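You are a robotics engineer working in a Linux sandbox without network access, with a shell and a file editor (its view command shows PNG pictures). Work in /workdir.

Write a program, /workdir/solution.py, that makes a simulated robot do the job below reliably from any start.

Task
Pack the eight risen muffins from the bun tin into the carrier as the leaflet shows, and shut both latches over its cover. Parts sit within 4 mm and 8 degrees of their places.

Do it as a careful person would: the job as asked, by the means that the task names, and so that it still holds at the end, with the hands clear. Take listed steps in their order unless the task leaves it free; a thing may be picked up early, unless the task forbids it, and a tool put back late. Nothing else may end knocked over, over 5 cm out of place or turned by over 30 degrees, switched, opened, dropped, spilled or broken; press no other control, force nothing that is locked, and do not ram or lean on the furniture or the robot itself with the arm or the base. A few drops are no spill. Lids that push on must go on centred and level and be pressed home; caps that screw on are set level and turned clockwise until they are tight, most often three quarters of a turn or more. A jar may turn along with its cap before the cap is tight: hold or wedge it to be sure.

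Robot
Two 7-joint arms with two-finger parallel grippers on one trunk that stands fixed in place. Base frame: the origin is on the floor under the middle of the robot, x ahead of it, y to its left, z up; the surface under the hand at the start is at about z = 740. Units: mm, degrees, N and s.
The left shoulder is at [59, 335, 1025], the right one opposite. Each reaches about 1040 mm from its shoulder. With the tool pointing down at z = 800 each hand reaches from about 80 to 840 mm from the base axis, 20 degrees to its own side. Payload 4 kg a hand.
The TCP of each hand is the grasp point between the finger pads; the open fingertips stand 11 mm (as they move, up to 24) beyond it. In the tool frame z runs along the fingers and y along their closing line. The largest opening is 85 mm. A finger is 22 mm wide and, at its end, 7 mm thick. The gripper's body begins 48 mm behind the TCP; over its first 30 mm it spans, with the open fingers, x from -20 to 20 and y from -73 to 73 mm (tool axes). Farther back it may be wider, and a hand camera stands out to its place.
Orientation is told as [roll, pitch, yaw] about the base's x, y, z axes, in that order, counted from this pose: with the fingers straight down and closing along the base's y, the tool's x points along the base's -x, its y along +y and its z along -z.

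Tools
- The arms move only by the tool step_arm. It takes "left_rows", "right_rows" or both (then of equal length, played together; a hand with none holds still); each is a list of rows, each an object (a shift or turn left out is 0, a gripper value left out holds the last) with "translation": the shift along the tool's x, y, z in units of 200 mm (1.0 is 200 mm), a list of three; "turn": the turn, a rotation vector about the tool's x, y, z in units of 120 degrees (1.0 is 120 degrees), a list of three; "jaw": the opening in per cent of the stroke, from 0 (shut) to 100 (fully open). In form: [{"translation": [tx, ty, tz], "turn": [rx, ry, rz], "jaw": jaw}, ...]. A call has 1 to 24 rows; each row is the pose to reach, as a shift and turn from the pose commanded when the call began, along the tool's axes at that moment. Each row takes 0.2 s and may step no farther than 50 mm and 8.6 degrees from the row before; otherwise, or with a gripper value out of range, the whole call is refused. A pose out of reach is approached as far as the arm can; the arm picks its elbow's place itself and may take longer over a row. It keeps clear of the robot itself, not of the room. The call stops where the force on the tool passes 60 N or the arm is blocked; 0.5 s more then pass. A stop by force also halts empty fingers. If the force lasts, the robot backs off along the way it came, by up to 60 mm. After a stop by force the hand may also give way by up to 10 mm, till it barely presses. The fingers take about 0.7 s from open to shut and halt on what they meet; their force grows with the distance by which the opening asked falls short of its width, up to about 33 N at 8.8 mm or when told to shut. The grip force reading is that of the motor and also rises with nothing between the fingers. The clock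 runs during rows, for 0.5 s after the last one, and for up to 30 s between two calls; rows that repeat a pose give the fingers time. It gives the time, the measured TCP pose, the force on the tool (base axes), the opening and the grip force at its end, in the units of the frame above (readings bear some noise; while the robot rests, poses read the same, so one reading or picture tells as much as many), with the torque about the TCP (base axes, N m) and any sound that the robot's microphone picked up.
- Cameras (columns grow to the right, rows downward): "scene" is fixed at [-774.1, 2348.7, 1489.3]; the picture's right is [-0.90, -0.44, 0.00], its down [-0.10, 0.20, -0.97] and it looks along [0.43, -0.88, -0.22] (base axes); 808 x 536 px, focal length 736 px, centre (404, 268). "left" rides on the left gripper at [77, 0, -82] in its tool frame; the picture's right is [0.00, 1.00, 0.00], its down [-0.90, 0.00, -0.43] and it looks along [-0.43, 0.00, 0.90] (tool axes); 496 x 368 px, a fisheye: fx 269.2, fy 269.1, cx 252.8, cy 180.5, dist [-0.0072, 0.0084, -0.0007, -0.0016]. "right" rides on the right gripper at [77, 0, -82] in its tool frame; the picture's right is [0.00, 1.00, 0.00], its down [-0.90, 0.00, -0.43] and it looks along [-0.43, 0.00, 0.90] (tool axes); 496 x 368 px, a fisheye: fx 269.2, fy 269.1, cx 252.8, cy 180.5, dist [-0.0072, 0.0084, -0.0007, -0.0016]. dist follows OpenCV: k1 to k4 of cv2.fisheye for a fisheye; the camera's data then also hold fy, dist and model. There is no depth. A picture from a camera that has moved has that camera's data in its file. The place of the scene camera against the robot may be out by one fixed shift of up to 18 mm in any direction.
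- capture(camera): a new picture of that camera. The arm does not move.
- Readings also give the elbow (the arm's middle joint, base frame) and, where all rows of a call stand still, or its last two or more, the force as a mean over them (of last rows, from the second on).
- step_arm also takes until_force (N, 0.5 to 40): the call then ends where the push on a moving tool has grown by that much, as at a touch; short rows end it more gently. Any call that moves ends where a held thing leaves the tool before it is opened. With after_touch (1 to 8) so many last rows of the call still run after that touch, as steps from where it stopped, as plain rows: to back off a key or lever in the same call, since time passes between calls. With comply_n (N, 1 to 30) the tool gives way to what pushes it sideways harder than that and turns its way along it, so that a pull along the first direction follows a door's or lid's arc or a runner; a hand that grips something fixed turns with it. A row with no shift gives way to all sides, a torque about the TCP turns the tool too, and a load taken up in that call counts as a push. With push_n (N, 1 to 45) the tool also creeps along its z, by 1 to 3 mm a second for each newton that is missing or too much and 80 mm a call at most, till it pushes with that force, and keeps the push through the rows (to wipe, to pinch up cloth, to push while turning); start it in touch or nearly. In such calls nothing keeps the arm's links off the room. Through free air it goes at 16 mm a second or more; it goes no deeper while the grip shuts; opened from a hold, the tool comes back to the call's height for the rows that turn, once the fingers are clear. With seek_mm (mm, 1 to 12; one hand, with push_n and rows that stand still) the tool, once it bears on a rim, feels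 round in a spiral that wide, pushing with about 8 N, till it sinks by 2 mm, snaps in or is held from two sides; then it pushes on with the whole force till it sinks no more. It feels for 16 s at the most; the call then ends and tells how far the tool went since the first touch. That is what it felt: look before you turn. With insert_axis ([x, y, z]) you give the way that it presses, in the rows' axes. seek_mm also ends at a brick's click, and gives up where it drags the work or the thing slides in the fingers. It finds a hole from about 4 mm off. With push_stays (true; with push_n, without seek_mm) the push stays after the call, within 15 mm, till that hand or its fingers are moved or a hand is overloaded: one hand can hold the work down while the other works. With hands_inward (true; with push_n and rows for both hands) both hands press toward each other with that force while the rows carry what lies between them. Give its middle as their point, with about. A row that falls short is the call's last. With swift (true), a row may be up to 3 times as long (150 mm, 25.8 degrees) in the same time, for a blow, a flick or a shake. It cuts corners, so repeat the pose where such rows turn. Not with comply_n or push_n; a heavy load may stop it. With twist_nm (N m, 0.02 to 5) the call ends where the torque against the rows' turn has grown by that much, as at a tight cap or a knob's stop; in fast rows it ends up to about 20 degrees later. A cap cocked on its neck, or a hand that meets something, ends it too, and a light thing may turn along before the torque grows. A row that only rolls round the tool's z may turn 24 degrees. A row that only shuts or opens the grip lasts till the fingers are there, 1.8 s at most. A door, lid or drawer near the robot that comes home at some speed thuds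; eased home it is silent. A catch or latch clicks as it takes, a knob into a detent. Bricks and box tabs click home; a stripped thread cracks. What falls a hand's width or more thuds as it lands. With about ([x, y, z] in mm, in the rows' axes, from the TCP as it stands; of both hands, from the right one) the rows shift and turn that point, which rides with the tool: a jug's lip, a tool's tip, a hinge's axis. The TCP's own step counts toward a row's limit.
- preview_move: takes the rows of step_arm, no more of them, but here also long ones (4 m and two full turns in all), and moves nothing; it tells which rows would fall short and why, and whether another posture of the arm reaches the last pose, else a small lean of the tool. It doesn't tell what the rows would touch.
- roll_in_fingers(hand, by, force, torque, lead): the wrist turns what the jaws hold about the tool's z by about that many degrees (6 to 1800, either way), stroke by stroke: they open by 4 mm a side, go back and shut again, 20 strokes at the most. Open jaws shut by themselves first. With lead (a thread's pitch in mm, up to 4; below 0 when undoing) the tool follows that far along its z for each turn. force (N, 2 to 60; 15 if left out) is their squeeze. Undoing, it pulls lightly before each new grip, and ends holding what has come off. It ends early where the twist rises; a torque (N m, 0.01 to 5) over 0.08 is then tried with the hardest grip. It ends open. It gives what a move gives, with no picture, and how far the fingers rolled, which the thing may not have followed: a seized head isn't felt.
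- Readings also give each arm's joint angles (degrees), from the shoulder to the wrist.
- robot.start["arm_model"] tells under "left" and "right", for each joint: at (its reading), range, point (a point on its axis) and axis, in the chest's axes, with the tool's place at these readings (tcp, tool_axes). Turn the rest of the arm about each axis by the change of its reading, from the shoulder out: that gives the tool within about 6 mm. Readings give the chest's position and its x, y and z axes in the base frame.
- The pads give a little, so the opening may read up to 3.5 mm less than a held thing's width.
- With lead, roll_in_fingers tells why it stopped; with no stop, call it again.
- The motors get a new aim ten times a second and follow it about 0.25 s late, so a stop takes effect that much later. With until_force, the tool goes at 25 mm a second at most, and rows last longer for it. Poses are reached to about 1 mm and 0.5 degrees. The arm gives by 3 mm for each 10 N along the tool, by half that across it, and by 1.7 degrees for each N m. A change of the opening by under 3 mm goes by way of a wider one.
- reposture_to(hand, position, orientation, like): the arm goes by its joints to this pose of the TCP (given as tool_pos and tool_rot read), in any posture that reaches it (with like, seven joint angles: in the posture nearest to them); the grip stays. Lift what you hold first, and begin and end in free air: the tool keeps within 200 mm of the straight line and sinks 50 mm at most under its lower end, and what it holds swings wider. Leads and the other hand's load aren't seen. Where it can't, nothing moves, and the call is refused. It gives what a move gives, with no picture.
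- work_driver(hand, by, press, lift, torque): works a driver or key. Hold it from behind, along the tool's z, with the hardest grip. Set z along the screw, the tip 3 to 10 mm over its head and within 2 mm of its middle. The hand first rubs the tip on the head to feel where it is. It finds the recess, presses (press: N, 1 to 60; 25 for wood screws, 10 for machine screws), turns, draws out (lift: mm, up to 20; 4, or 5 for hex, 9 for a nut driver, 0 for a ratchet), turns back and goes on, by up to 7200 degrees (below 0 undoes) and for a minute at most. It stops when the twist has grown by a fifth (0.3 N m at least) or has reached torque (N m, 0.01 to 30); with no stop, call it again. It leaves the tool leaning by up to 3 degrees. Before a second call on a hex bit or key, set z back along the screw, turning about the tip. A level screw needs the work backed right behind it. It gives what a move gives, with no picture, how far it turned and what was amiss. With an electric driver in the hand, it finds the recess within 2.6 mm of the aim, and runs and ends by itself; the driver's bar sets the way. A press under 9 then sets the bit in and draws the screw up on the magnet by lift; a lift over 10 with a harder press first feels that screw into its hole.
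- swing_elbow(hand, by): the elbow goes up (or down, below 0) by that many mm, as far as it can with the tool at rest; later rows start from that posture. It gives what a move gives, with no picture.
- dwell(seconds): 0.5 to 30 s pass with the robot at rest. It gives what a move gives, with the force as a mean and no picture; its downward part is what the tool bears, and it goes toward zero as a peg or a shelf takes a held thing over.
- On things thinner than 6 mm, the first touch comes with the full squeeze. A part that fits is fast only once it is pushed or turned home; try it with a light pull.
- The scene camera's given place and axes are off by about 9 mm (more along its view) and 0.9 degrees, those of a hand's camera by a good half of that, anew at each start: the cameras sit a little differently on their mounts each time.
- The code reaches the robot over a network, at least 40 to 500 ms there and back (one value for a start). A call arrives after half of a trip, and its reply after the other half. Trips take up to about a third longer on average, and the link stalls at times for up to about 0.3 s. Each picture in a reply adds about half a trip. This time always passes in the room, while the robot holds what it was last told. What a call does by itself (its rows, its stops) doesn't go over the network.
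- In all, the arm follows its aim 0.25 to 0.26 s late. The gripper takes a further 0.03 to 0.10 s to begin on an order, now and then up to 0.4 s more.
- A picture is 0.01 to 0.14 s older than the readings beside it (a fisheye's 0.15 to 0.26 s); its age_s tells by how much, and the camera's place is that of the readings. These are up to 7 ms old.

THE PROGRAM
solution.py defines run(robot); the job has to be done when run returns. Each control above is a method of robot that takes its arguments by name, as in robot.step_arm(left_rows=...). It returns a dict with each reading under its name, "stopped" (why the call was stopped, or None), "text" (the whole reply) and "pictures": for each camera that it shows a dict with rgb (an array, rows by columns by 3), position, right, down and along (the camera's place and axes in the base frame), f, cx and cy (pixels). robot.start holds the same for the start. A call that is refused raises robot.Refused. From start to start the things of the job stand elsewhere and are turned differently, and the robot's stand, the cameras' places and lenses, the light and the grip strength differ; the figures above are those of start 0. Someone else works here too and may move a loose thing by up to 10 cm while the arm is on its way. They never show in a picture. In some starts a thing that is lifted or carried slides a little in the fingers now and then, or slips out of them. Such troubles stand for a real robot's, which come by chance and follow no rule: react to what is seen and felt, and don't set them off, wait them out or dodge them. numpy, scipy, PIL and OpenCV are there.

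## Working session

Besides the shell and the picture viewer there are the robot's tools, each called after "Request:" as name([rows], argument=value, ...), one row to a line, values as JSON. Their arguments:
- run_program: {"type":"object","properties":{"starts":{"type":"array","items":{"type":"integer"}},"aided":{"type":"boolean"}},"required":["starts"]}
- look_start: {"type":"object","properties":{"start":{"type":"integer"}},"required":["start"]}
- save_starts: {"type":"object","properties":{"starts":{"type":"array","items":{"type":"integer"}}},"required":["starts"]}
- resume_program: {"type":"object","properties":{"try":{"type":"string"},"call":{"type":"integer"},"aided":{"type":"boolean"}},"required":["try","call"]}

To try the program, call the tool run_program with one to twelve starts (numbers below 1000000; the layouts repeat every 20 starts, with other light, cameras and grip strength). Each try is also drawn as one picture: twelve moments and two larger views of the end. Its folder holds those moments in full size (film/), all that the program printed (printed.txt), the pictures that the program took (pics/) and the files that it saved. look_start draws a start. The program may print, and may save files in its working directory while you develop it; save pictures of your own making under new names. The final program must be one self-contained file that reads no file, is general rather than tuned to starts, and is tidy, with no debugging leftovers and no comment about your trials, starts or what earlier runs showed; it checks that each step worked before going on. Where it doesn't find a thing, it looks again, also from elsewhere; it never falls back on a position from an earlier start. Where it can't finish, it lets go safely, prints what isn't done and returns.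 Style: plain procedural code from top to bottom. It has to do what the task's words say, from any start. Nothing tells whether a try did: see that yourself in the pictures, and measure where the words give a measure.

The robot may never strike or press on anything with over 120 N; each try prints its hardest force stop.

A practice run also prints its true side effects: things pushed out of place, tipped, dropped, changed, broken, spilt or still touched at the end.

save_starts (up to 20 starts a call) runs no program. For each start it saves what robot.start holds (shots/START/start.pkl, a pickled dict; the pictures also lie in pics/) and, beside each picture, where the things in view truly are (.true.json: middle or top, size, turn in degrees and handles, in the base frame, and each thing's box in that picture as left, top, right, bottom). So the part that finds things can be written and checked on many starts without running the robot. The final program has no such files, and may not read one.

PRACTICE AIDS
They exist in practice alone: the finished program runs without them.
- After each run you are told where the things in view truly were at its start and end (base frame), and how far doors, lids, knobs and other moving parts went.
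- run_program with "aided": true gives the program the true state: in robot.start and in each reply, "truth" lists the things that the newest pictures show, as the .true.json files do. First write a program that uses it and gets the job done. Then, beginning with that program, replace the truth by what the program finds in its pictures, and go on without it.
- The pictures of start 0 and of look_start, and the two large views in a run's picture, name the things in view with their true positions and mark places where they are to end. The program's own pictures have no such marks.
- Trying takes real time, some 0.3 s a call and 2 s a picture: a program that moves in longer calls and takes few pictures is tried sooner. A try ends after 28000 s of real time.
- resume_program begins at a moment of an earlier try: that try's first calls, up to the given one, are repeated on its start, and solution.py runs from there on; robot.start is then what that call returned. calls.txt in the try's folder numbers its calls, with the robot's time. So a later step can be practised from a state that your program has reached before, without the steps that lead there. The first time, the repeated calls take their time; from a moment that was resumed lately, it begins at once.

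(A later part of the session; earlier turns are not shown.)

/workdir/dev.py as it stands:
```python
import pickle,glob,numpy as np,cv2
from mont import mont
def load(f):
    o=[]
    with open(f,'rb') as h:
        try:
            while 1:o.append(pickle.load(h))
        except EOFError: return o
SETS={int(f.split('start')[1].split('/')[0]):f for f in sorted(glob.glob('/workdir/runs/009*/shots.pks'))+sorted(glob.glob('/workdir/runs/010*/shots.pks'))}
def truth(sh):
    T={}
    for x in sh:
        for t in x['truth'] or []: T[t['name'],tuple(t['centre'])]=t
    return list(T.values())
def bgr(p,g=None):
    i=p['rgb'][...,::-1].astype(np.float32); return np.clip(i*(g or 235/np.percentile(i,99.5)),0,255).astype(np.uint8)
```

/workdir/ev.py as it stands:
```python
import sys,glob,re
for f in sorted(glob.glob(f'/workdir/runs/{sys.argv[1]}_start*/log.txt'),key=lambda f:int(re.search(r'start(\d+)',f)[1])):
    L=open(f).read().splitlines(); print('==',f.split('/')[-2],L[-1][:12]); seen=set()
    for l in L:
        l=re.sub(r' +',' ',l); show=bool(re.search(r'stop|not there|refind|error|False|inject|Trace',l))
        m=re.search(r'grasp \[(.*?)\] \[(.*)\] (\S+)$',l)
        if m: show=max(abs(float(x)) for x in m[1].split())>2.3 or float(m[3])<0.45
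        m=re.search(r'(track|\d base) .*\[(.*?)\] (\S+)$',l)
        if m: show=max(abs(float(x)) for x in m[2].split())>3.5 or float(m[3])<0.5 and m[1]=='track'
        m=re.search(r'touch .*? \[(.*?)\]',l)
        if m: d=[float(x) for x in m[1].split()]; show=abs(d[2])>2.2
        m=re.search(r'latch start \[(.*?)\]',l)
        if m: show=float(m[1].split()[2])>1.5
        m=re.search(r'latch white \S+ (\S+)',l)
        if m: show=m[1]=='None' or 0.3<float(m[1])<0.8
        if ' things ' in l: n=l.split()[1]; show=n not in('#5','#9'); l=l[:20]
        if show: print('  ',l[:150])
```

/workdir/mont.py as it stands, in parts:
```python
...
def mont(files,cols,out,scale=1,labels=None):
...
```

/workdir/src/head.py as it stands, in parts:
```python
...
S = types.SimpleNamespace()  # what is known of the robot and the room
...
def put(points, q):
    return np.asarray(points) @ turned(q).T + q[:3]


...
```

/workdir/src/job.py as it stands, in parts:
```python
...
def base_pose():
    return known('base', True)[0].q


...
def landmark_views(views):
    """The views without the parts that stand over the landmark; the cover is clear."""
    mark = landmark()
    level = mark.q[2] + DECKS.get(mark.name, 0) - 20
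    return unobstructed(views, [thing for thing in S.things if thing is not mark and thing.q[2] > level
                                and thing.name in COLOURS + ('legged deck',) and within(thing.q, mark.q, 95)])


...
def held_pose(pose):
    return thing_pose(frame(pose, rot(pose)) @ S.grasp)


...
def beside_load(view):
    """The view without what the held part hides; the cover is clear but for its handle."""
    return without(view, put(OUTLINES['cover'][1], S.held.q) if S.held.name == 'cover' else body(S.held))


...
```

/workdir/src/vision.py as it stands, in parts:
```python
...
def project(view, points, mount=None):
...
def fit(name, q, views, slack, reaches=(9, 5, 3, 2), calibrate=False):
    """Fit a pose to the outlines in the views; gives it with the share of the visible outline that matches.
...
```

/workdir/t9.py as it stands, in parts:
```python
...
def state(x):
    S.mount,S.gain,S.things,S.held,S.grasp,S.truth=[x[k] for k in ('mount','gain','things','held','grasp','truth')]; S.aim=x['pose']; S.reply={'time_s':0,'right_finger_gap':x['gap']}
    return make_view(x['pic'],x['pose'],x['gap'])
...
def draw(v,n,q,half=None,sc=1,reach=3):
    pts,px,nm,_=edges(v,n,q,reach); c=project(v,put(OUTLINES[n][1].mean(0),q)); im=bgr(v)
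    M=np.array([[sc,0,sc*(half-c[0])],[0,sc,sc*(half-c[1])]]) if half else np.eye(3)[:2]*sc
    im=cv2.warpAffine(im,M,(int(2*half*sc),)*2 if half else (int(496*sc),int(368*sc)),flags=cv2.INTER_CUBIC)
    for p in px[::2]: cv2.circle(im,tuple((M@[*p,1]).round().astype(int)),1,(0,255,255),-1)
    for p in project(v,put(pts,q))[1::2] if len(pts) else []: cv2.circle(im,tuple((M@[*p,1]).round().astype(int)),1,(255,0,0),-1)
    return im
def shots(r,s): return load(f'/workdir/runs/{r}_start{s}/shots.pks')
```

Request:
run_program(starts=[80,81,82,84,86,87,90,94,97,98,99,101])

```text
start 80: the program ran to its end; ended at 670 s after 403 calls; force stops 0; side effects: none; picture: runs/020_start80/film.png
truly, at the start (base frame, mm): carrier base middle [439.0, -152.0, 751.0], turned 81.0 degrees; flat deck middle [280.0, -431.0, 756.0], turned -91.0 degrees; legged deck middle [479.0, -392.0, 779.0], turned -86.0 degrees; small red muffin middle [297.0, 115.0, 759.0], turned -35.0 degrees; small yellow muffin middle [247.0, 286.0, 756.0], turned 131.0 degrees; small red muffin middle [271.0, -271.0, 756.0], turned 150.0 degrees; small yellow muffin middle [443.0, 115.0, 759.0], turned 106.0 degrees; small green muffin middle [604.0, 178.0, 756.0], turned -168.0 degrees; small pink muffin middle [277.0, -62.0, 756.0], turned -160.0 degrees; small green muffin middle [527.0, 59.0, 756.0], turned -77.0 degrees; small pink muffin middle [455.0, 277.0, 756.0], turned 122.0 degrees; carrier cover middle [421.0, -671.0, 801.0], turned 131.0 degrees; carrier leaflet middle [705.0, -110.0, 873.0], turned -95.0 degrees; carrier left latch middle [421.0, -265.0, 755.0], turned to 65.0 degrees (shut 0.0, open 65.0); carrier right latch middle [458.0, -39.0, 755.0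], turned to 65.0 degrees (shut 0.0, open 65.0); sunken muffin middle [370.0, 115.0, 755.0], turned 12.0 degrees
truly, at the end (base frame, mm): carrier base middle [439.0, -151.0, 751.0], turned 81.0 degrees; flat deck middle [440.0, -151.0, 760.0], turned -9.0 degrees; legged deck middle [440.0, -151.0, 786.0], turned -9.0 degrees; small red muffin middle [473.0, -197.0, 763.0], turned -44.0 degrees; small yellow muffin middle [485.0, -118.0, 763.0], turned 77.0 degrees; small red muffin middle [407.0, -107.0, 763.0], turned 152.0 degrees; small yellow muffin middle [394.0, -183.0, 763.0], turned 94.0 degrees; small green muffin middle [474.0, -197.0, 812.0], turned 167.0 degrees; small pink muffin middle [395.0, -184.0, 812.0], turned 176.0 degrees; small green muffin middle [408.0, -105.0, 812.0], turned -70.0 degrees; small pink muffin middle [485.0, -118.0, 812.0], turned 82.0 degrees; carrier cover middle [440.0, -152.0, 817.0], turned -99.0 degrees; carrier left latch middle [423.0, -249.0, 763.0], turned to 0.1 degrees (shut 0.0, open 65.0); carrier right latch middle [455.0, -53.0, 763.0], turned to 0.0 degrees (shut 0.0, open 65.0); carrier leaflet middle [705.0, -110.0, 873.0], turned -95.0 degrees; folded blue t-shirt middle [542.0, 521.0, 771.0], turned -89.0 degrees
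truly, parts that move: carrier left latch turns from 0 (shut) to 65 (open) degrees: 65 at the start, 0.1 to 65 on the way, 0.1 at the end; carrier right latch turns from 0 (shut) to 65 (open) degrees: 65 at the start, 0 to 65 on the way, 0 at the end
Done: the muffins are packed and both latches are shut.

start 81: the program ran to its end; ended at 544 s after 305 calls; force stops 0; side effects: none; picture: runs/020_start81/film.png
truly, at the start (base frame, mm): carrier base middle [496.0, -193.0, 751.0], turned -174.0 degrees; flat deck middle [344.0, -443.0, 756.0], turned -89.0 degrees; legged deck middle [559.0, -439.0, 779.0], turned -84.0 degrees; small red muffin middle [317.0, -235.0, 756.0], turned -114.0 degrees; small yellow muffin middle [420.0, 138.0, 759.0], turned 40.0 degrees; small red muffin middle [493.0, -8.0, 759.0], turned 31.0 degrees; small yellow muffin middle [328.0, 254.0, 756.0], turned 82.0 degrees; small green muffin middle [347.0, 138.0, 759.0], turned -7.0 degrees; small pink muffin middle [444.0, 237.0, 756.0], turned -89.0 degrees; small green muffin middle [420.0, -8.0, 759.0], turned 125.0 degrees; small pink muffin middle [570.0, 131.0, 756.0], turned -109.0 degrees; carrier cover middle [415.0, -723.0, 801.0], turned 15.0 degrees; sunken muffin middle [420.0, 65.0, 755.0], turned 12.0 degrees; bun tin middle [420.0, 65.0, 748.0], turned -90.0 degrees; carrier right latch middle [382.0, -205.0, 755.0], turned to 65.0 degrees (shut 0.0, open 65.0); carrier left latch middle [610.0, -181.0, 755.0], turned to 65.0 degrees (shut 0.0, open 65.0)
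truly, at the end (base frame, mm): carrier base middle [497.0, -194.0, 751.0], turned -174.0 degrees; flat deck middle [496.0, -195.0, 760.0], turned -83.0 degrees; legged deck middle [496.0, -195.0, 786.0], turned -83.0 degrees; small red muffin middle [530.0, -150.0, 763.0], turned -108.0 degrees; small yellow muffin middle [451.0, -160.0, 763.0], turned 47.0 degrees; small red muffin middle [462.0, -239.0, 763.0], turned 39.0 degrees; small yellow muffin middle [540.0, -230.0, 763.0], turned 29.0 degrees; small green muffin middle [462.0, -240.0, 812.0], turned -46.0 degrees; small pink muffin middle [540.0, -230.0, 812.0], turned -121.0 degrees; small green muffin middle [531.0, -151.0, 812.0], turned 102.0 degrees; small pink muffin middle [452.0, -161.0, 812.0], turned -72.0 degrees; carrier cover middle [497.0, -194.0, 817.0], turned 6.0 degrees; carrier right latch middle [398.0, -205.0, 763.0], turned to 0.1 degrees (shut 0.0, open 65.0); carrier left latch middle [596.0, -183.0, 763.0], turned to 0.0 degrees (shut 0.0, open 65.0); carrier leaflet middle [741.0, -99.0, 873.0], turned -89.0 degrees; sunken muffin middle [420.0, 65.0, 755.0], turned 12.0 degrees
truly, parts that move: carrier right latch turns from 0 (shut) to 65 (open) degrees: 65 at the start, 0.1 to 65 on the way, 0.1 at the end; carrier left latch turns from 0 (shut) to 65 (open) degrees: 65 at the start, 0 to 65 on the way, 0 at the end
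Done: the muffins are packed and both latches are shut.

start 82: the program ran to its end; ended at 569 s after 302 calls; force stops 0; side effects: none; picture: runs/020_start82/film.png
truly, at the start (base frame, mm): carrier base middle [468.0, -202.0, 751.0], turned -110.0 degrees; flat deck middle [335.0, -457.0, 756.0], turned -93.0 degrees; legged deck middle [525.0, -433.0, 779.0], turned -91.0 degrees; small red muffin middle [347.0, 65.0, 759.0], turned -35.0 degrees; small yellow muffin middle [590.0, 17.0, 756.0], turned -66.0 degrees; small red muffin middle [562.0, 100.0, 756.0], turned -176.0 degrees; small yellow muffin middle [633.0, 213.0, 756.0], turned 50.0 degrees; small green muffin middle [347.0, 138.0, 759.0], turned -7.0 degrees; small pink muffin middle [347.0, -8.0, 759.0], turned 78.0 degrees; small green muffin middle [420.0, -8.0, 759.0], turned 125.0 degrees; small pink muffin middle [445.0, 247.0, 756.0], turned 117.0 degrees; carrier cover middle [433.0, -679.0, 801.0], turned -1.0 degrees; sunken muffin middle [420.0, 65.0, 755.0], turned 12.0 degrees; bun tin middle [420.0, 65.0, 748.0], turned -90.0 degrees; carrier right latch middle [429.0, -310.0, 755.0], turned to 65.0 degrees (shut 0.0, open 65.0); carrier left latch middle [508.0, -94.0, 755.0], turned to 65.0 degrees (shut 0.0, open 65.0)
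truly, at the end (base frame, mm): carrier base middle [470.0, -201.0, 751.0], turned -110.0 degrees; flat deck middle [470.0, -202.0, 760.0], turned -20.0 degrees; legged deck middle [471.0, -203.0, 786.0], turned -20.0 degrees; small red muffin middle [447.0, -151.0, 763.0], turned -55.0 degrees; small yellow muffin middle [420.0, -226.0, 763.0], turned -86.0 degrees; small red muffin middle [494.0, -254.0, 763.0], turned -150.0 degrees; small yellow muffin middle [522.0, -179.0, 763.0], turned 14.0 degrees; small green muffin middle [495.0, -254.0, 812.0], turned -56.0 degrees; small pink muffin middle [421.0, -227.0, 812.0], turned 58.0 degrees; small green muffin middle [448.0, -153.0, 812.0], turned 104.0 degrees; small pink muffin middle [523.0, -180.0, 812.0], turned 82.0 degrees; carrier cover middle [470.0, -202.0, 817.0], turned 70.0 degrees; carrier right latch middle [435.0, -294.0, 763.0], turned to 0.1 degrees (shut 0.0, open 65.0); carrier left latch middle [504.0, -108.0, 763.0], turned to 0.0 degrees (shut 0.0, open 65.0); carrier leaflet middle [752.0, -203.0, 873.0], turned -93.0 degrees; sunken muffin middle [420.0, 65.0, 755.0], turned 12.0 degrees
truly, parts that move: carrier right latch turns from 0 (shut) to 65 (open) degrees: 65 at the start, 0.1 to 65 on the way, 0.1 at the end; carrier left latch turns from 0 (shut) to 65 (open) degrees: 65 at the start, 0 to 65 on the way, 0 at the end
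Done: the muffins are packed and both latches are shut.

start 84: the program ran to its end; ended at 813 s after 410 calls; force stops 0; side effects: none; picture: runs/020_start84/film.png
truly, at the start (base frame, mm): carrier base middle [440.0, -133.0, 751.0], turned -97.0 degrees; flat deck middle [294.0, -423.0, 756.0], turned -82.0 degrees; legged deck middle [484.0, -374.0, 779.0], turned -86.0 degrees; small red muffin middle [297.0, 115.0, 759.0], turned -35.0 degrees; small yellow muffin middle [370.0, 188.0, 759.0], turned 40.0 degrees; small red muffin middle [527.0, 31.0, 756.0], turned 107.0 degrees; small yellow muffin middle [443.0, 115.0, 759.0], turned 106.0 degrees; small green muffin middle [387.0, 311.0, 756.0], turned 135.0 degrees; small pink muffin middle [276.0, 256.0, 756.0], turned -136.0 degrees; small green muffin middle [276.0, -240.0, 756.0], turned -166.0 degrees; small pink muffin middle [497.0, 251.0, 757.0], turned -133.0 degrees; carrier cover middle [354.0, -647.0, 801.0], turned 19.0 degrees; sunken muffin middle [370.0, 115.0, 755.0], turned 12.0 degrees; bun tin middle [370.0, 115.0, 748.0], turned -90.0 degrees; carrier left latch middle [454.0, -20.0, 755.0], turned to 65.0 degrees (shut 0.0, open 65.0); carrier right latch middle [425.0, -247.0, 755.0], turned to 65.0 degrees (shut 0.0, open 65.0)
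truly, at the end (base frame, mm): carrier base middle [439.0, -131.0, 751.0], turned -98.0 degrees; flat deck middle [438.0, -131.0, 760.0], turned -7.0 degrees; legged deck middle [438.0, -131.0, 786.0], turned -7.0 degrees; small red muffin middle [473.0, -176.0, 763.0], turned -42.0 degrees; small yellow muffin middle [483.0, -97.0, 763.0], turned 4.0 degrees; small red muffin middle [404.0, -86.0, 763.0], turned 115.0 degrees; small yellow muffin middle [394.0, -166.0, 763.0], turned 98.0 degrees; small green muffin middle [471.0, -175.0, 812.0], turned 95.0 degrees; small pink muffin middle [482.0, -96.0, 812.0], turned 172.0 degrees; small green muffin middle [403.0, -87.0, 812.0], turned 172.0 degrees; small pink muffin middle [393.0, -165.0, 812.0], turned -155.0 degrees; carrier cover middle [438.0, -131.0, 817.0], turned 82.0 degrees; carrier right latch middle [426.0, -230.0, 763.0], turned to 0.1 degrees (shut 0.0, open 65.0); carrier left latch middle [452.0, -33.0, 763.0], turned to 0.0 degrees (shut 0.0, open 65.0); carrier leaflet middle [706.0, -164.0, 873.0], turned -88.0 degrees; folded blue t-shirt middle [542.0, 521.0, 771.0], turned -89.0 degrees
truly, parts that move: carrier left latch turns from 0 (shut) to 65 (open) degrees: 65 at the start, 0 to 65 on the way, 0 at the end; carrier right latch turns from 0 (shut) to 65 (open) degrees: 65 at the start, 0.1 to 65 on the way, 0.1 at the end
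Done: the muffins are packed and both latches are shut.

start 86: the program ran to its end; ended at 610 s after 334 calls; force stops 0; side effects: none; picture: runs/020_start86/film.png
truly, at the start (base frame, mm): carrier base middle [451.0, -197.0, 751.0], turned -2.0 degrees; flat deck middle [289.0, -470.0, 756.0], turned -101.0 degrees; legged deck middle [491.0, -443.0, 779.0], turned -90.0 degrees; small red muffin middle [539.0, 105.0, 756.0], turned 141.0 degrees; small yellow muffin middle [542.0, 9.0, 756.0], turned 159.0 degrees; small red muffin middle [443.0, -8.0, 759.0], turned 31.0 degrees; small yellow muffin middle [443.0, 65.0, 759.0], turned 106.0 degrees; small green muffin middle [358.0, 230.0, 756.0], turned -81.0 degrees; small pink muffin middle [297.0, -8.0, 759.0], turned 78.0 degrees; small green muffin middle [370.0, -8.0, 759.0], turned 125.0 degrees; small pink muffin middle [264.0, -98.0, 756.0], turned -127.0 degrees; carrier cover middle [365.0, -704.0, 801.0], turned -112.0 degrees; sunken muffin middle [370.0, 65.0, 755.0], turned 12.0 degrees; bun tin middle [370.0, 65.0, 748.0], turned -90.0 degrees; carrier right latch middle [566.0, -201.0, 755.0], turned to 65.0 degrees (shut 0.0, open 65.0); carrier left latch middle [337.0, -193.0, 755.0], turned to 65.0 degrees (shut 0.0, open 65.0)
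truly, at the end (base frame, mm): carrier base middle [453.0, -197.0, 751.0], turned -2.0 degrees; flat deck middle [452.0, -196.0, 760.0], turned -92.0 degrees; legged deck middle [452.0, -196.0, 786.0], turned -92.0 degrees; small red muffin middle [410.0, -233.0, 763.0], turned 109.0 degrees; small yellow muffin middle [414.0, -154.0, 763.0], turned 142.0 degrees; small red muffin middle [494.0, -159.0, 763.0], turned 29.0 degrees; small yellow muffin middle [490.0, -237.0, 763.0], turned 102.0 degrees; small green muffin middle [411.0, -235.0, 812.0], turned -128.0 degrees; small pink muffin middle [491.0, -238.0, 812.0], turned 76.0 degrees; small green muffin middle [494.0, -158.0, 812.0], turned 92.0 degrees; small pink muffin middle [415.0, -155.0, 812.0], turned -146.0 degrees; carrier cover middle [452.0, -197.0, 817.0], turned -2.0 degrees; carrier left latch middle [354.0, -193.0, 763.0], turned to 0.1 degrees (shut 0.0, open 65.0); carrier right latch middle [552.0, -201.0, 763.0], turned to 0.0 degrees (shut 0.0, open 65.0); carrier leaflet middle [707.0, -153.0, 873.0], turned -91.0 degrees; sunken muffin middle [370.0, 65.0, 755.0], turned 12.0 degrees
truly, parts that move: carrier right latch turns from 0 (shut) to 65 (open) degrees: 65 at the start, 0 to 65 on the way, 0 at the end; carrier left latch turns from 0 (shut) to 65 (open) degrees: 65 at the start, 0.1 to 65 on the way, 0.1 at the end
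Done: the muffins are packed and both latches are shut.

start 87: the program ran to its end; ended at 597 s after 300 calls; force stops 0; side effects: none; picture: runs/020_start87/film.png
truly, at the start (base frame, mm): carrier base middle [349.0, -271.0, 751.0], turned 18.0 degrees; flat deck middle [311.0, -511.0, 756.0], turned -92.0 degrees; legged deck middle [488.0, -504.0, 779.0], turned -93.0 degrees; small red muffin middle [483.0, 184.0, 756.0], turned -83.0 degrees; small yellow muffin middle [535.0, -46.0, 756.0], turned 79.0 degrees; small red muffin middle [443.0, -58.0, 759.0], turned 31.0 degrees; small yellow muffin middle [403.0, 208.0, 756.0], turned -176.0 degrees; small green muffin middle [311.0, 167.0, 756.0], turned 60.0 degrees; small pink muffin middle [297.0, -58.0, 759.0], turned 78.0 degrees; small green muffin middle [370.0, -58.0, 759.0], turned 125.0 degrees; small pink muffin middle [638.0, 17.0, 756.0], turned 7.0 degrees; carrier cover middle [417.0, -746.0, 801.0], turned 114.0 degrees; carrier right latch middle [458.0, -236.0, 755.0], turned to 65.0 degrees (shut 0.0, open 65.0); folded blue t-shirt middle [542.0, 421.0, 771.0], turned -89.0 degrees; sunken muffin middle [370.0, 15.0, 755.0], turned 12.0 degrees; bun tin middle [370.0, 15.0, 748.0], turned -90.0 degrees
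truly, at the end (base frame, mm): carrier base middle [348.0, -272.0, 751.0], turned 18.0 degrees; flat deck middle [349.0, -273.0, 760.0], turned -72.0 degrees; legged deck middle [350.0, -273.0, 786.0], turned -72.0 degrees; small red muffin middle [322.0, -322.0, 763.0], turned -139.0 degrees; small yellow muffin middle [299.0, -248.0, 763.0], turned 81.0 degrees; small red muffin middle [374.0, -223.0, 763.0], turned 50.0 degrees; small yellow muffin middle [398.0, -298.0, 763.0], turned 142.0 degrees; small green muffin middle [324.0, -324.0, 812.0], turned 12.0 degrees; small pink muffin middle [300.0, -248.0, 812.0], turned 96.0 degrees; small green muffin middle [376.0, -224.0, 812.0], turned 97.0 degrees; small pink muffin middle [400.0, -299.0, 812.0], turned -19.0 degrees; carrier cover middle [347.0, -273.0, 817.0], turned -162.0 degrees; carrier left latch middle [253.0, -303.0, 763.0], turned to 0.1 degrees (shut 0.0, open 65.0); carrier right latch middle [442.0, -241.0, 763.0], turned to 0.0 degrees (shut 0.0, open 65.0); folded blue t-shirt middle [542.0, 421.0, 771.0], turned -89.0 degrees
truly, parts that move: carrier right latch turns from 0 (shut) to 65 (open) degrees: 65 at the start, 0 to 65 on the way, 0 at the end; carrier left latch turns from 0 (shut) to 65 (open) degrees: 65 at the start, 0.1 to 65 on the way, 0.1 at the end
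Done: the muffins are packed and both latches are shut.

start 90: the program ran to its end; ended at 551 s after 302 calls; force stops 0; side effects: none; picture: runs/020_start90/film.png
truly, at the start (base frame, mm): carrier base middle [369.0, -121.0, 751.0], turned 93.0 degrees; flat deck middle [345.0, -379.0, 756.0], turned -87.0 degrees; legged deck middle [540.0, -382.0, 779.0], turned 95.0 degrees; small red muffin middle [312.0, 283.0, 756.0], turned 17.0 degrees; small yellow muffin middle [412.0, 283.0, 756.0], turned 122.0 degrees; small red muffin middle [635.0, 66.0, 756.0], turned -27.0 degrees; small yellow muffin middle [593.0, -94.0, 756.0], turned 8.0 degrees; small green muffin middle [587.0, 204.0, 756.0], turned -163.0 degrees; small pink muffin middle [347.0, 42.0, 759.0], turned 78.0 degrees; small green muffin middle [420.0, 42.0, 759.0], turned 125.0 degrees; small pink muffin middle [503.0, 298.0, 756.0], turned -69.0 degrees; carrier cover middle [493.0, -654.0, 801.0], turned 44.0 degrees; carrier leaflet middle [757.0, -218.0, 873.0], turned -93.0 degrees; carrier left latch middle [374.0, -235.0, 755.0], turned to 65.0 degrees (shut 0.0, open 65.0); sunken muffin middle [420.0, 115.0, 755.0], turned 12.0 degrees; bun tin middle [420.0, 115.0, 748.0], turned -90.0 degrees
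truly, at the end (base frame, mm): carrier base middle [369.0, -121.0, 751.0], turned 92.0 degrees; flat deck middle [369.0, -122.0, 760.0], turned 2.0 degrees; legged deck middle [369.0, -122.0, 786.0], turned -178.0 degrees; small red muffin middle [410.0, -160.0, 763.0], turned -26.0 degrees; small yellow muffin middle [407.0, -80.0, 763.0], turned 95.0 degrees; small red muffin middle [328.0, -83.0, 763.0], turned -25.0 degrees; small yellow muffin middle [331.0, -163.0, 763.0], turned 11.0 degrees; small green muffin middle [409.0, -160.0, 812.0], turned -161.0 degrees; small pink muffin middle [331.0, -163.0, 812.0], turned 80.0 degrees; small green muffin middle [327.0, -84.0, 812.0], turned 112.0 degrees; small pink muffin middle [406.0, -80.0, 812.0], turned -97.0 degrees; carrier cover middle [370.0, -122.0, 817.0], turned 92.0 degrees; carrier left latch middle [374.0, -220.0, 763.0], turned to 0.1 degrees (shut 0.0, open 65.0); carrier right latch middle [365.0, -21.0, 763.0], turned to 0.0 degrees (shut 0.0, open 65.0); sunken muffin middle [420.0, 115.0, 755.0], turned 12.0 degrees; bun tin middle [420.0, 115.0, 748.0], turned -90.0 degrees
truly, parts that move: carrier left latch turns from 0 (shut) to 65 (open) degrees: 65 at the start, 0.1 to 65 on the way, 0.1 at the end; carrier right latch turns from 0 (shut) to 65 (open) degrees: 59.6 at the start, 0 to 59.8 on the way, 0 at the end
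Done: the muffins are packed and both latches are shut.

start 94: the program ran to its end; ended at 568 s after 303 calls; force stops 0; side effects: none; picture: runs/020_start94/film.png
truly, at the start (base frame, mm): carrier base middle [408.0, -246.0, 751.0], turned -87.0 degrees; flat deck middle [341.0, -489.0, 756.0], turned -91.0 degrees; legged deck middle [533.0, -486.0, 779.0], turned -95.0 degrees; small red muffin middle [412.0, 207.0, 756.0], turned 104.0 degrees; small yellow muffin middle [420.0, 88.0, 759.0], turned 40.0 degrees; small red muffin middle [598.0, 38.0, 756.0], turned -59.0 degrees; small yellow muffin middle [493.0, 15.0, 759.0], turned 106.0 degrees; small green muffin middle [347.0, 88.0, 759.0], turned -7.0 degrees; small pink muffin middle [576.0, -91.0, 756.0], turned -103.0 degrees; small green muffin middle [420.0, -58.0, 759.0], turned 125.0 degrees; small pink muffin middle [582.0, 182.0, 756.0], turned 136.0 degrees; carrier cover middle [458.0, -732.0, 801.0], turned 58.0 degrees; carrier right latch middle [413.0, -361.0, 755.0], turned to 65.0 degrees (shut 0.0, open 65.0); sunken muffin middle [420.0, 15.0, 755.0], turned 12.0 degrees; bun tin middle [420.0, 15.0, 748.0], turned -90.0 degrees; carrier leaflet middle [750.0, -257.0, 873.0], turned -89.0 degrees
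truly, at the end (base frame, mm): carrier base middle [408.0, -247.0, 751.0], turned -87.0 degrees; flat deck middle [408.0, -247.0, 760.0], turned -87.0 degrees; legged deck middle [409.0, -246.0, 786.0], turned -87.0 degrees; small red muffin middle [450.0, -285.0, 763.0], turned 61.0 degrees; small yellow muffin middle [445.0, -205.0, 763.0], turned 43.0 degrees; small red muffin middle [366.0, -210.0, 763.0], turned -71.0 degrees; small yellow muffin middle [370.0, -289.0, 763.0], turned 108.0 degrees; small green muffin middle [451.0, -284.0, 812.0], turned -49.0 degrees; small pink muffin middle [371.0, -288.0, 812.0], turned -85.0 degrees; small green muffin middle [367.0, -209.0, 812.0], turned 113.0 degrees; small pink muffin middle [447.0, -205.0, 812.0], turned 125.0 degrees; carrier cover middle [408.0, -248.0, 817.0], turned 93.0 degrees; carrier right latch middle [413.0, -347.0, 763.0], turned to 0.1 degrees (shut 0.0, open 65.0); carrier left latch middle [403.0, -148.0, 763.0], turned to 0.0 degrees (shut 0.0, open 65.0); carrier leaflet middle [750.0, -257.0, 873.0], turned -89.0 degrees; sunken muffin middle [420.0, 15.0, 755.0], turned 12.0 degrees
truly, parts that move: carrier right latch turns from 0 (shut) to 65 (open) degrees: 65 at the start, 0.1 to 65 on the way, 0.1 at the end; carrier left latch turns from 0 (shut) to 65 (open) degrees: 65 at the start, 0 to 65 on the way, 0 at the end
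Done: the muffins are packed and both latches are shut.

start 97: the program ran to its end; ended at 717 s after 344 calls; force stops 0; side effects: none; picture: runs/020_start97/film.png
truly, at the start (base frame, mm): carrier base middle [520.0, -137.0, 751.0], turned 96.0 degrees; flat deck middle [352.0, -377.0, 756.0], turned -93.0 degrees; legged deck middle [544.0, -354.0, 779.0], turned -85.0 degrees; small red muffin middle [560.0, 47.0, 756.0], turned 65.0 degrees; small yellow muffin middle [420.0, 238.0, 759.0], turned 40.0 degrees; small red muffin middle [324.0, -39.0, 756.0], turned -12.0 degrees; small yellow muffin middle [576.0, 157.0, 756.0], turned 76.0 degrees; small green muffin middle [426.0, 349.0, 756.0], turned 144.0 degrees; small pink muffin middle [360.0, -140.0, 756.0], turned -113.0 degrees; small green muffin middle [420.0, 92.0, 759.0], turned 125.0 degrees; small pink muffin middle [493.0, 238.0, 759.0], turned -54.0 degrees; carrier cover middle [486.0, -598.0, 801.0], turned -177.0 degrees; sunken muffin middle [420.0, 165.0, 755.0], turned 12.0 degrees; bun tin middle [420.0, 165.0, 748.0], turned -90.0 degrees; carrier left latch middle [532.0, -251.0, 755.0], turned to 65.0 degrees (shut 0.0, open 65.0); carrier right latch middle [507.0, -23.0, 755.0], turned to 65.0 degrees (shut 0.0, open 65.0)
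truly, at the end (base frame, mm): carrier base middle [519.0, -137.0, 751.0], turned 96.0 degrees; flat deck middle [519.0, -138.0, 760.0], turned -84.0 degrees; legged deck middle [518.0, -138.0, 786.0], turned -84.0 degrees; small red muffin middle [476.0, -102.0, 763.0], turned -4.0 degrees; small yellow muffin middle [554.0, -94.0, 763.0], turned 43.0 degrees; small red muffin middle [562.0, -174.0, 763.0], turned -35.0 degrees; small yellow muffin middle [483.0, -180.0, 763.0], turned 98.0 degrees; small green muffin middle [562.0, -174.0, 812.0], turned 106.0 degrees; small pink muffin middle [483.0, -181.0, 812.0], turned -121.0 degrees; small green muffin middle [475.0, -102.0, 812.0], turned 101.0 degrees; small pink muffin middle [554.0, -94.0, 812.0], turned -74.0 degrees; carrier cover middle [519.0, -137.0, 817.0], turned -84.0 degrees; carrier left latch middle [529.0, -236.0, 763.0], turned to 0.1 degrees (shut 0.0, open 65.0); carrier leaflet middle [750.0, -188.0, 873.0], turned -90.0 degrees; carrier right latch middle [508.0, -38.0, 763.0], turned to 0.0 degrees (shut 0.0, open 65.0); folded blue t-shirt middle [592.0, 571.0, 771.0], turned -89.0 degrees
truly, parts that move: carrier left latch turns from 0 (shut) to 65 (open) degrees: 65 at the start, 0.1 to 65 on the way, 0.1 at the end; carrier right latch turns from 0 (shut) to 65 (open) degrees: 65 at the start, 0 to 65 on the way, 0 at the end
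Done: the muffins are packed and both latches are shut.

start 98: the program ran to its end; ended at 550 s after 303 calls; force stops 0; side effects: none; picture: runs/020_start98/film.png
truly, at the start (base frame, mm): carrier base middle [391.0, -266.0, 751.0], turned -163.0 degrees; flat deck middle [349.0, -489.0, 756.0], turned -95.0 degrees; legged deck middle [543.0, -486.0, 779.0], turned -87.0 degrees; small red muffin middle [347.0, 15.0, 759.0], turned -35.0 degrees; small yellow muffin middle [589.0, -52.0, 756.0], turned 120.0 degrees; small red muffin middle [581.0, 58.0, 756.0], turned -82.0 degrees; small yellow muffin middle [296.0, 195.0, 756.0], turned 44.0 degrees; small green muffin middle [347.0, 88.0, 759.0], turned -7.0 degrees; small pink muffin middle [588.0, -274.0, 756.0], turned 54.0 degrees; small green muffin middle [420.0, -58.0, 759.0], turned 125.0 degrees; small pink muffin middle [550.0, 198.0, 756.0], turned 149.0 degrees; carrier cover middle [441.0, -706.0, 801.0], turned 97.0 degrees; carrier left latch middle [500.0, -233.0, 755.0], turned to 65.0 degrees (shut 0.0, open 65.0); sunken muffin middle [420.0, 15.0, 755.0], turned 12.0 degrees; bun tin middle [420.0, 15.0, 748.0], turned -90.0 degrees; carrier leaflet middle [767.0, -266.0, 873.0], turned -84.0 degrees
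truly, at the end (base frame, mm): carrier base middle [390.0, -266.0, 751.0], turned -163.0 degrees; flat deck middle [389.0, -266.0, 760.0], turned -73.0 degrees; legged deck middle [389.0, -266.0, 786.0], turned -73.0 degrees; small red muffin middle [416.0, -216.0, 763.0], turned -17.0 degrees; small yellow muffin middle [341.0, -240.0, 763.0], turned 121.0 degrees; small red muffin middle [364.0, -316.0, 763.0], turned -126.0 degrees; small yellow muffin middle [439.0, -293.0, 763.0], turned -15.0 degrees; small green muffin middle [363.0, -315.0, 812.0], turned -45.0 degrees; small pink muffin middle [340.0, -238.0, 812.0], turned 72.0 degrees; small green muffin middle [415.0, -216.0, 812.0], turned 112.0 degrees; small pink muffin middle [439.0, -292.0, 812.0], turned 119.0 degrees; carrier cover middle [389.0, -266.0, 817.0], turned -163.0 degrees; carrier right latch middle [294.0, -295.0, 763.0], turned to 0.1 degrees (shut 0.0, open 65.0); carrier left latch middle [485.0, -237.0, 763.0], turned to 0.0 degrees (shut 0.0, open 65.0)
truly, parts that move: carrier left latch turns from 0 (shut) to 65 (open) degrees: 65 at the start, 0 to 65 on the way, 0 at the end; carrier right latch turns from 0 (shut) to 65 (open) degrees: 65 at the start, 0.1 to 65 on the way, 0.1 at the end
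Done: the muffins are packed and both latches are shut.

start 99: the program ran to its end; ended at 526 s after 304 calls; force stops 0; side effects: none; picture: runs/020_start99/film.png
truly, at the start (base frame, mm): carrier base middle [439.0, -279.0, 751.0], turned -10.0 degrees; flat deck middle [307.0, -512.0, 756.0], turned -93.0 degrees; legged deck middle [507.0, -502.0, 779.0], turned -80.0 degrees; small red muffin middle [297.0, 15.0, 759.0], turned -35.0 degrees; small yellow muffin middle [550.0, -71.0, 756.0], turned -68.0 degrees; small red muffin middle [443.0, -58.0, 759.0], turned 31.0 degrees; small yellow muffin middle [443.0, 15.0, 759.0], turned 106.0 degrees; small green muffin middle [376.0, 181.0, 756.0], turned 13.0 degrees; small pink muffin middle [261.0, -167.0, 756.0], turned 103.0 degrees; small green muffin middle [370.0, -58.0, 759.0], turned 125.0 degrees; small pink muffin middle [613.0, 87.0, 756.0], turned -47.0 degrees; carrier cover middle [432.0, -764.0, 801.0], turned 156.0 degrees; sunken muffin middle [370.0, 15.0, 755.0], turned 12.0 degrees; bun tin middle [370.0, 15.0, 748.0], turned -90.0 degrees; carrier right latch middle [551.0, -300.0, 755.0], turned to 65.0 degrees (shut 0.0, open 65.0); carrier leaflet middle [715.0, -273.0, 873.0], turned -90.0 degrees
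truly, at the end (base frame, mm): carrier base middle [440.0, -279.0, 751.0], turned -10.0 degrees; flat deck middle [440.0, -279.0, 760.0], turned -10.0 degrees; legged deck middle [440.0, -279.0, 786.0], turned -10.0 degrees; small red muffin middle [486.0, -247.0, 763.0], turned -44.0 degrees; small yellow muffin middle [472.0, -326.0, 763.0], turned -92.0 degrees; small red muffin middle [393.0, -312.0, 763.0], turned 21.0 degrees; small yellow muffin middle [408.0, -233.0, 763.0], turned 95.0 degrees; small green muffin middle [486.0, -246.0, 812.0], turned -27.0 degrees; small pink muffin middle [473.0, -325.0, 812.0], turned 68.0 degrees; small green muffin middle [394.0, -311.0, 812.0], turned 85.0 degrees; small pink muffin middle [409.0, -232.0, 812.0], turned -71.0 degrees; carrier cover middle [441.0, -279.0, 817.0], turned 169.0 degrees; carrier right latch middle [538.0, -297.0, 763.0], turned to 0.1 degrees (shut 0.0, open 65.0); carrier leaflet middle [715.0, -273.0, 873.0], turned -90.0 degrees; carrier left latch middle [343.0, -262.0, 763.0], turned to 0.0 degrees (shut 0.0, open 65.0); folded blue t-shirt middle [542.0, 421.0, 771.0], turned -89.0 degrees
truly, parts that move: carrier right latch turns from 0 (shut) to 65 (open) degrees: 65 at the start, 0.1 to 65 on the way, 0.1 at the end; carrier left latch turns from 0 (shut) to 65 (open) degrees: 65 at the start, 0 to 65 on the way, 0 at the end
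Done: the muffins are packed and both latches are shut.

start 101: the program ran to its end; ended at 606 s after 335 calls; force stops 0; side effects: none; picture: runs/020_start101/film.png
truly, at the start (base frame, mm): carrier base middle [496.0, -193.0, 751.0], turned -174.0 degrees; flat deck middle [344.0, -443.0, 756.0], turned -89.0 degrees; legged deck middle [559.0, -439.0, 779.0], turned -84.0 degrees; small red muffin middle [317.0, -235.0, 756.0], turned -114.0 degrees; small yellow muffin middle [420.0, 138.0, 759.0], turned 40.0 degrees; small red muffin middle [493.0, -8.0, 759.0], turned 31.0 degrees; small yellow muffin middle [328.0, 254.0, 756.0], turned 82.0 degrees; small green muffin middle [347.0, 138.0, 759.0], turned -7.0 degrees; small pink muffin middle [444.0, 237.0, 756.0], turned -89.0 degrees; small green muffin middle [420.0, -8.0, 759.0], turned 125.0 degrees; small pink muffin middle [570.0, 131.0, 756.0], turned -109.0 degrees; carrier cover middle [415.0, -723.0, 801.0], turned 15.0 degrees; carrier right latch middle [382.0, -205.0, 755.0], turned to 65.0 degrees (shut 0.0, open 65.0); sunken muffin middle [420.0, 65.0, 755.0], turned 12.0 degrees; bun tin middle [420.0, 65.0, 748.0], turned -90.0 degrees; carrier left latch middle [610.0, -181.0, 755.0], turned to 65.0 degrees (shut 0.0, open 65.0)
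truly, at the end (base frame, mm): carrier base middle [498.0, -193.0, 751.0], turned -174.0 degrees; flat deck middle [498.0, -193.0, 760.0], turned -83.0 degrees; legged deck middle [499.0, -193.0, 786.0], turned -83.0 degrees; small red muffin middle [533.0, -149.0, 763.0], turned -108.0 degrees; small yellow muffin middle [454.0, -159.0, 763.0], turned 47.0 degrees; small red muffin middle [463.0, -237.0, 763.0], turned 38.0 degrees; small yellow muffin middle [543.0, -228.0, 763.0], turned 29.0 degrees; small green muffin middle [464.0, -237.0, 812.0], turned -45.0 degrees; small pink muffin middle [543.0, -228.0, 812.0], turned -127.0 degrees; small green muffin middle [534.0, -148.0, 812.0], turned 106.0 degrees; small pink muffin middle [455.0, -159.0, 812.0], turned -73.0 degrees; carrier cover middle [497.0, -193.0, 817.0], turned 6.0 degrees; carrier right latch middle [399.0, -204.0, 763.0], turned to 0.1 degrees (shut 0.0, open 65.0); carrier left latch middle [597.0, -183.0, 763.0], turned to 0.0 degrees (shut 0.0, open 65.0); carrier leaflet middle [741.0, -99.0, 873.0], turned -89.0 degrees; sunken muffin middle [420.0, 65.0, 755.0], turned 12.0 degrees
truly, parts that move: carrier right latch turns from 0 (shut) to 65 (open) degrees: 65 at the start, 0.1 to 65 on the way, 0.1 at the end; carrier left latch turns from 0 (shut) to 65 (open) degrees: 65 at the start, 0 to 65 on the way, 0 at the end
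Done: the muffins are packed and both latches are shut.
```

```bash
cd /workdir && python ev.py 020 | cut -c1-130 | grep -v things; grep -h propped runs/020*/log.txt; ls runs/020_start86 runs/020_start86/film | head -40; tail -3 runs/020_start86/calls.txt; cat runs/020_start86/printed.txt
```

```text
== 020_start80  667.6 #105 
    188.4 #27 track base [-0.1 -0. -0. ] 0.27
    203.1 #31 track base [-0.4 0.1 0. ] 0.29
    217.8 #35 track base [-0.6 -1.3 -0.1] 0.39
    232.4 #39 track base [-0.2 0.1 -0. ] 0.28
    247.1 #43 track base [-0.6 -1.3 -0.1] 0.38
    257.8 #46 grasp [ 0.2 -0. 1.2] [0. 0. 0.] 0.44
    261.9 #47 track base [-0.2 0.2 -0.1] 0.31
    347.1 #61 track base [-0. -0.9 -0.1] 0.41
== 020_start81  541.4 #71 l
    304.6 #43 grasp [ 0.1 -0. -2.4] [0. 0. 0.] 0.81
== 020_start82  566.6 #71 l
    462.2 #61 track legged deck [-0.2 -0.5 -0. ] 0.46
== 020_start84  810.2 #103 
    92.0 #11 not there any more flat deck
    282.1 #37 touch red [-0.4 -0.1 6.3 -0.2 -0. -0.2] [-0.4, -0.2, 1.3]
    356.1 #47 stop stopped in row 8 (right hand): the held thing left the tool; the commanded pose is now the measured one [ 478.8
    615.7 #81 stop stopped in row 9 (right hand): the held thing left the tool; the commanded pose is now the measured one [ 360.8
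== 020_start86  607.6 #81 l
    89.2 #11 not there any more flat deck
    541.1 #76 latch start [ 0.1 -0.6 2.1 0.2 -0.5 -0. ] [0.1, -0.1, -0.1]
== 020_start87  594.2 #71 l
    182.8 #22 grasp [0.2 0.2 5. ] [0. 0. 0.] 0.69
== 020_start90  548.7 #71 l
    540.1 #70 latch white 1 0.32623106
== 020_start94  565.9 #71 l
== 020_start97  714.4 #81 l
    375.7 #45 stop stopped in row 3 (right hand): the held thing left the tool; the commanded pose is now the measured one [ 493.9
    546.0 #65 grasp [ 0.8 0.2 -3.1] [0. 0. 0.] 0.71
    550.1 #65 touch green [-0.4 0.2 2.6 0. 0. -0.3] [0.1, -0.3, 0.2]
== 020_start98  547.4 #71 l
    435.0 #60 grasp [-0.6 0.1 3. ] [0. 0. 0.] 0.82
== 020_start99  524.4 #71 l
    419.9 #61 track legged deck [-0.1 -0. 0. ] 0.44
== 020_start101  604.0 #81 l
    88.3 #11 not there any more flat deck
runs/020_start86:
calls.txt
film
film.png
log.txt
pics
printed.txt
shots.pks
solution.py

runs/020_start86/film:
00_0s.png
01_27s.png
02_64s.png
03_96s.png
04_131s.png
05_172s.png
06_214s.png
07_266s.png
08_332s.png
09_413s.png
10_514s.png
11_610s.png
332 607.6 s reposture_to
333 607.8 s capture
334 609.8 s step_arm
Done: the muffins are packed and both latches are shut.
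```

```bash
cd /workdir && grep -h -B2 -A9 "held thing left" runs/020_start84/log.txt runs/020_start97/log.txt | cut -c1-260; sed -n '/ 1[78][0-9]\.[0-9] #/p' runs/020_start80/log.txt | cut -c1-120; cat > t13.py <<'EOF'
exec(open('t9.py').read())
ims=[]
X=shots('020',80)
for i in (26,27,31,47,61):
    v=state(X[i]); S.held.q=held_pose(v['pose']); vv=landmark_views([beside_load(v)])[0]
    q,s=fit('base',base_pose(),[vv],[4,4,0,2,0,0],(6,4,2)); im=draw(vv,'base',q,None,1.3); m=cv2.resize(vv['seen'],im.shape[1::-1]); im[m<0.5]=im[m<0.5]*0.6; ims.append(im); print(i,s)
X=shots('020',90); v=state(X[70]); im=bgr(v)
for p in project(v,put(np.array([(u, w, 7 + (u - 100) * 0.47) for u in range(116, 128, 2) for w in range(-15, 16, 3)]),base_pose())): cv2.circle(im,tuple(p.round().astype(int)),0,(0,0,255),-1)
ims.append(cv2.resize(im,None,fx=1.3,fy=1.3))
mont(ims,3,'v/a.png',1)
EOF
python t13.py
```

```text
 339.4 #45 inspect red [ 0.8 -1.1  0.2  0.   0.   0. ] 0.95 True
 347.7 #47 pick legged deck (0, -176) [-0.5 -1.2  0.   0.8  0.   0. ] 0.99
 356.1 #47 stop stopped in row 8 (right hand): the held thing left the tool; the commanded pose is now the measured one [ 478.8 -330.1  888.2   -0.1    0.2 -163.2] [-31.3, 33.5, -45.9, 104.5, 29.1, 54.2, -10.5]
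 368.6 #49 track base [0.  0.2 0. ] 0.92
 406.9 #55 things base(438,-132) flat(437,-132) yell(482,-98) yell(394,-167) red(473,-176) red(403,-88) leaf(610,-165) tin(370,115) legg(493,-387) cove(355,-645) sunk(370,114) pink(277,255) pink(496,249) gree(388,309) gree(277,-240)
 419.8 #57 pick legged deck (0, -164) [-0.7 -0.1  0.   1.2  0.   0. ] 0.99
 430.2 #58 grasp [ 0.3 -0.6  0.6] [-0.   0.   0.3] 0.93
 430.2 #58 track base [-0.  -0.3  0. ] 0.86
 435.5 #59 grasp [-0.1 -0.3 -0. ] [ 0.  -0.   0.2] 0.75
 435.5 #59 track base [-0.3  0.1 -0.1] 0.89
 440.0 #59 touch legged deck [ 0.9 -0.2 -0.1 -0.2 -0.1 -0. ] [0.1, -0.7, 1.2]
 452.8 #61 track base [0.4 0.3 0. ] 0.89
--
 597.5 #79 inspect green [-1.5 -0.3 -1.4  0.   0.   0. ] 0.90 True
 607.0 #81 pick cover (0, -161) [-0.5 -0.5  0.   0.4  0.   0. ] 0.85
 615.7 #81 stop stopped in row 9 (right hand): the held thing left the tool; the commanded pose is now the measured one [ 360.8 -613.1  980.6   -0.1    0.1 -156.8] [-74.7, 23.9, -44.0, 96.4, 17.6, 67.0, 49.4]
 630.2 #83 track legged deck [ 0.1 -0.2  0.1] 0.83
 630.2 #83 base [ 0.1 -0.  -0.1] 0.91
 630.2 #83 inspect rejects cover [429.  -45.2 734.7 173.1   0.    0. ] 0.22
 668.1 #89 things base(439,-132) flat(437,-131) yell(481,-97) yell(393,-167) red(472,-175) red(403,-88) legg(437,-132) pink(482,-96) pink(392,-167) gree(471,-176) gree(401,-87) leaf(610,-165) tin(370,115) cove(358,-645) sunk(370,114)
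 680.9 #91 pick cover (0, -161) [-1.3 -0.2  0.   0.5  0.   0. ] 0.83
 693.7 #92 grasp [ 0.3 -1.  -0.2] [0. 0. 0.] 0.97
 693.7 #92   muffins show [1.0, 1.0, 1.0, 1.0]
 693.7 #92 track legged deck [-0.1 -0.1  0.1] 0.81
 700.6 #93 grasp [ 0.6 -0.9 -0.3] [0. 0. 0.] 0.95
--
 353.0 #43 touch pink [ 0.4 -0.1 -0.7  0.  -0.  -0.1] [1.0, 0.4, 0.5]
 367.4 #45 pick pink (10, -105) [0.4 1.3 0.  0.  0.  0. ] 1.00
 375.7 #45 stop stopped in row 3 (right hand): the held thing left the tool; the commanded pose is now the measured one [ 493.9  237.3  814.9    0.2   10.6 -105. ] [52.4, 60.7, 4.8, 50.0, -9.7, 59.9, 28.8]
 396.7 #47 track legged deck [ 0. -0. -0.] 0.99
 396.7 #47 base [-0.  0. -0.] 0.78
 396.7 #47 inspect pink [-0.1 -0.  -2.   0.   0.   0. ] 0.93 True
 436.9 #53 things base(518,-137) flat(518,-137) yell(555,-94) yell(484,-181) red(562,-174) red(476,-103) legg(518,-138) pink(483,-182) leaf(655,-190) tin(420,165) cove(484,-597) sunk(418,162) pink(493,237) gree(427,345) gree(421,90)
 453.0 #53 straighten [ 36.  66. -61.  40.  52.  81.   5. 449.] [ 53.  57.   6.  42. -10.  73.  28. 453.]
 455.6 #55 pick pink (10, -105) [ 0.7 -0.   0.   0.   0.   0. ] 1.00
 467.6 #56 grasp [ 0.   0.  -0.2] [0. 0. 0.] 0.57
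 467.6 #56 track legged deck [ 0.1  0.4 -0. ] 0.98
 473.2 #57 grasp [-0.  -0.2  0.1] [0. 0. 0.] 0.65
 176.1 #25 pick red (-10, -165) [-2.7 -0.7  0.   0.   0.   0. ] 0.86
 184.3 #26 grasp [ 0.2 -0.3  1. ] [0. 0. 0.] 0.95
 184.3 #26 track base [ 0.  0. -0.] 0.90
 188.4 #27 grasp [0.2 0.  0.8] [0. 0. 0.] 0.94
 188.4 #27 track base [-0.1 -0.  -0. ] 0.27
26 0.8958333333333334
27 0.2696629213483146
31 0.29213483146067415
47 0.3068181818181818
61 0.4090909090909091
```

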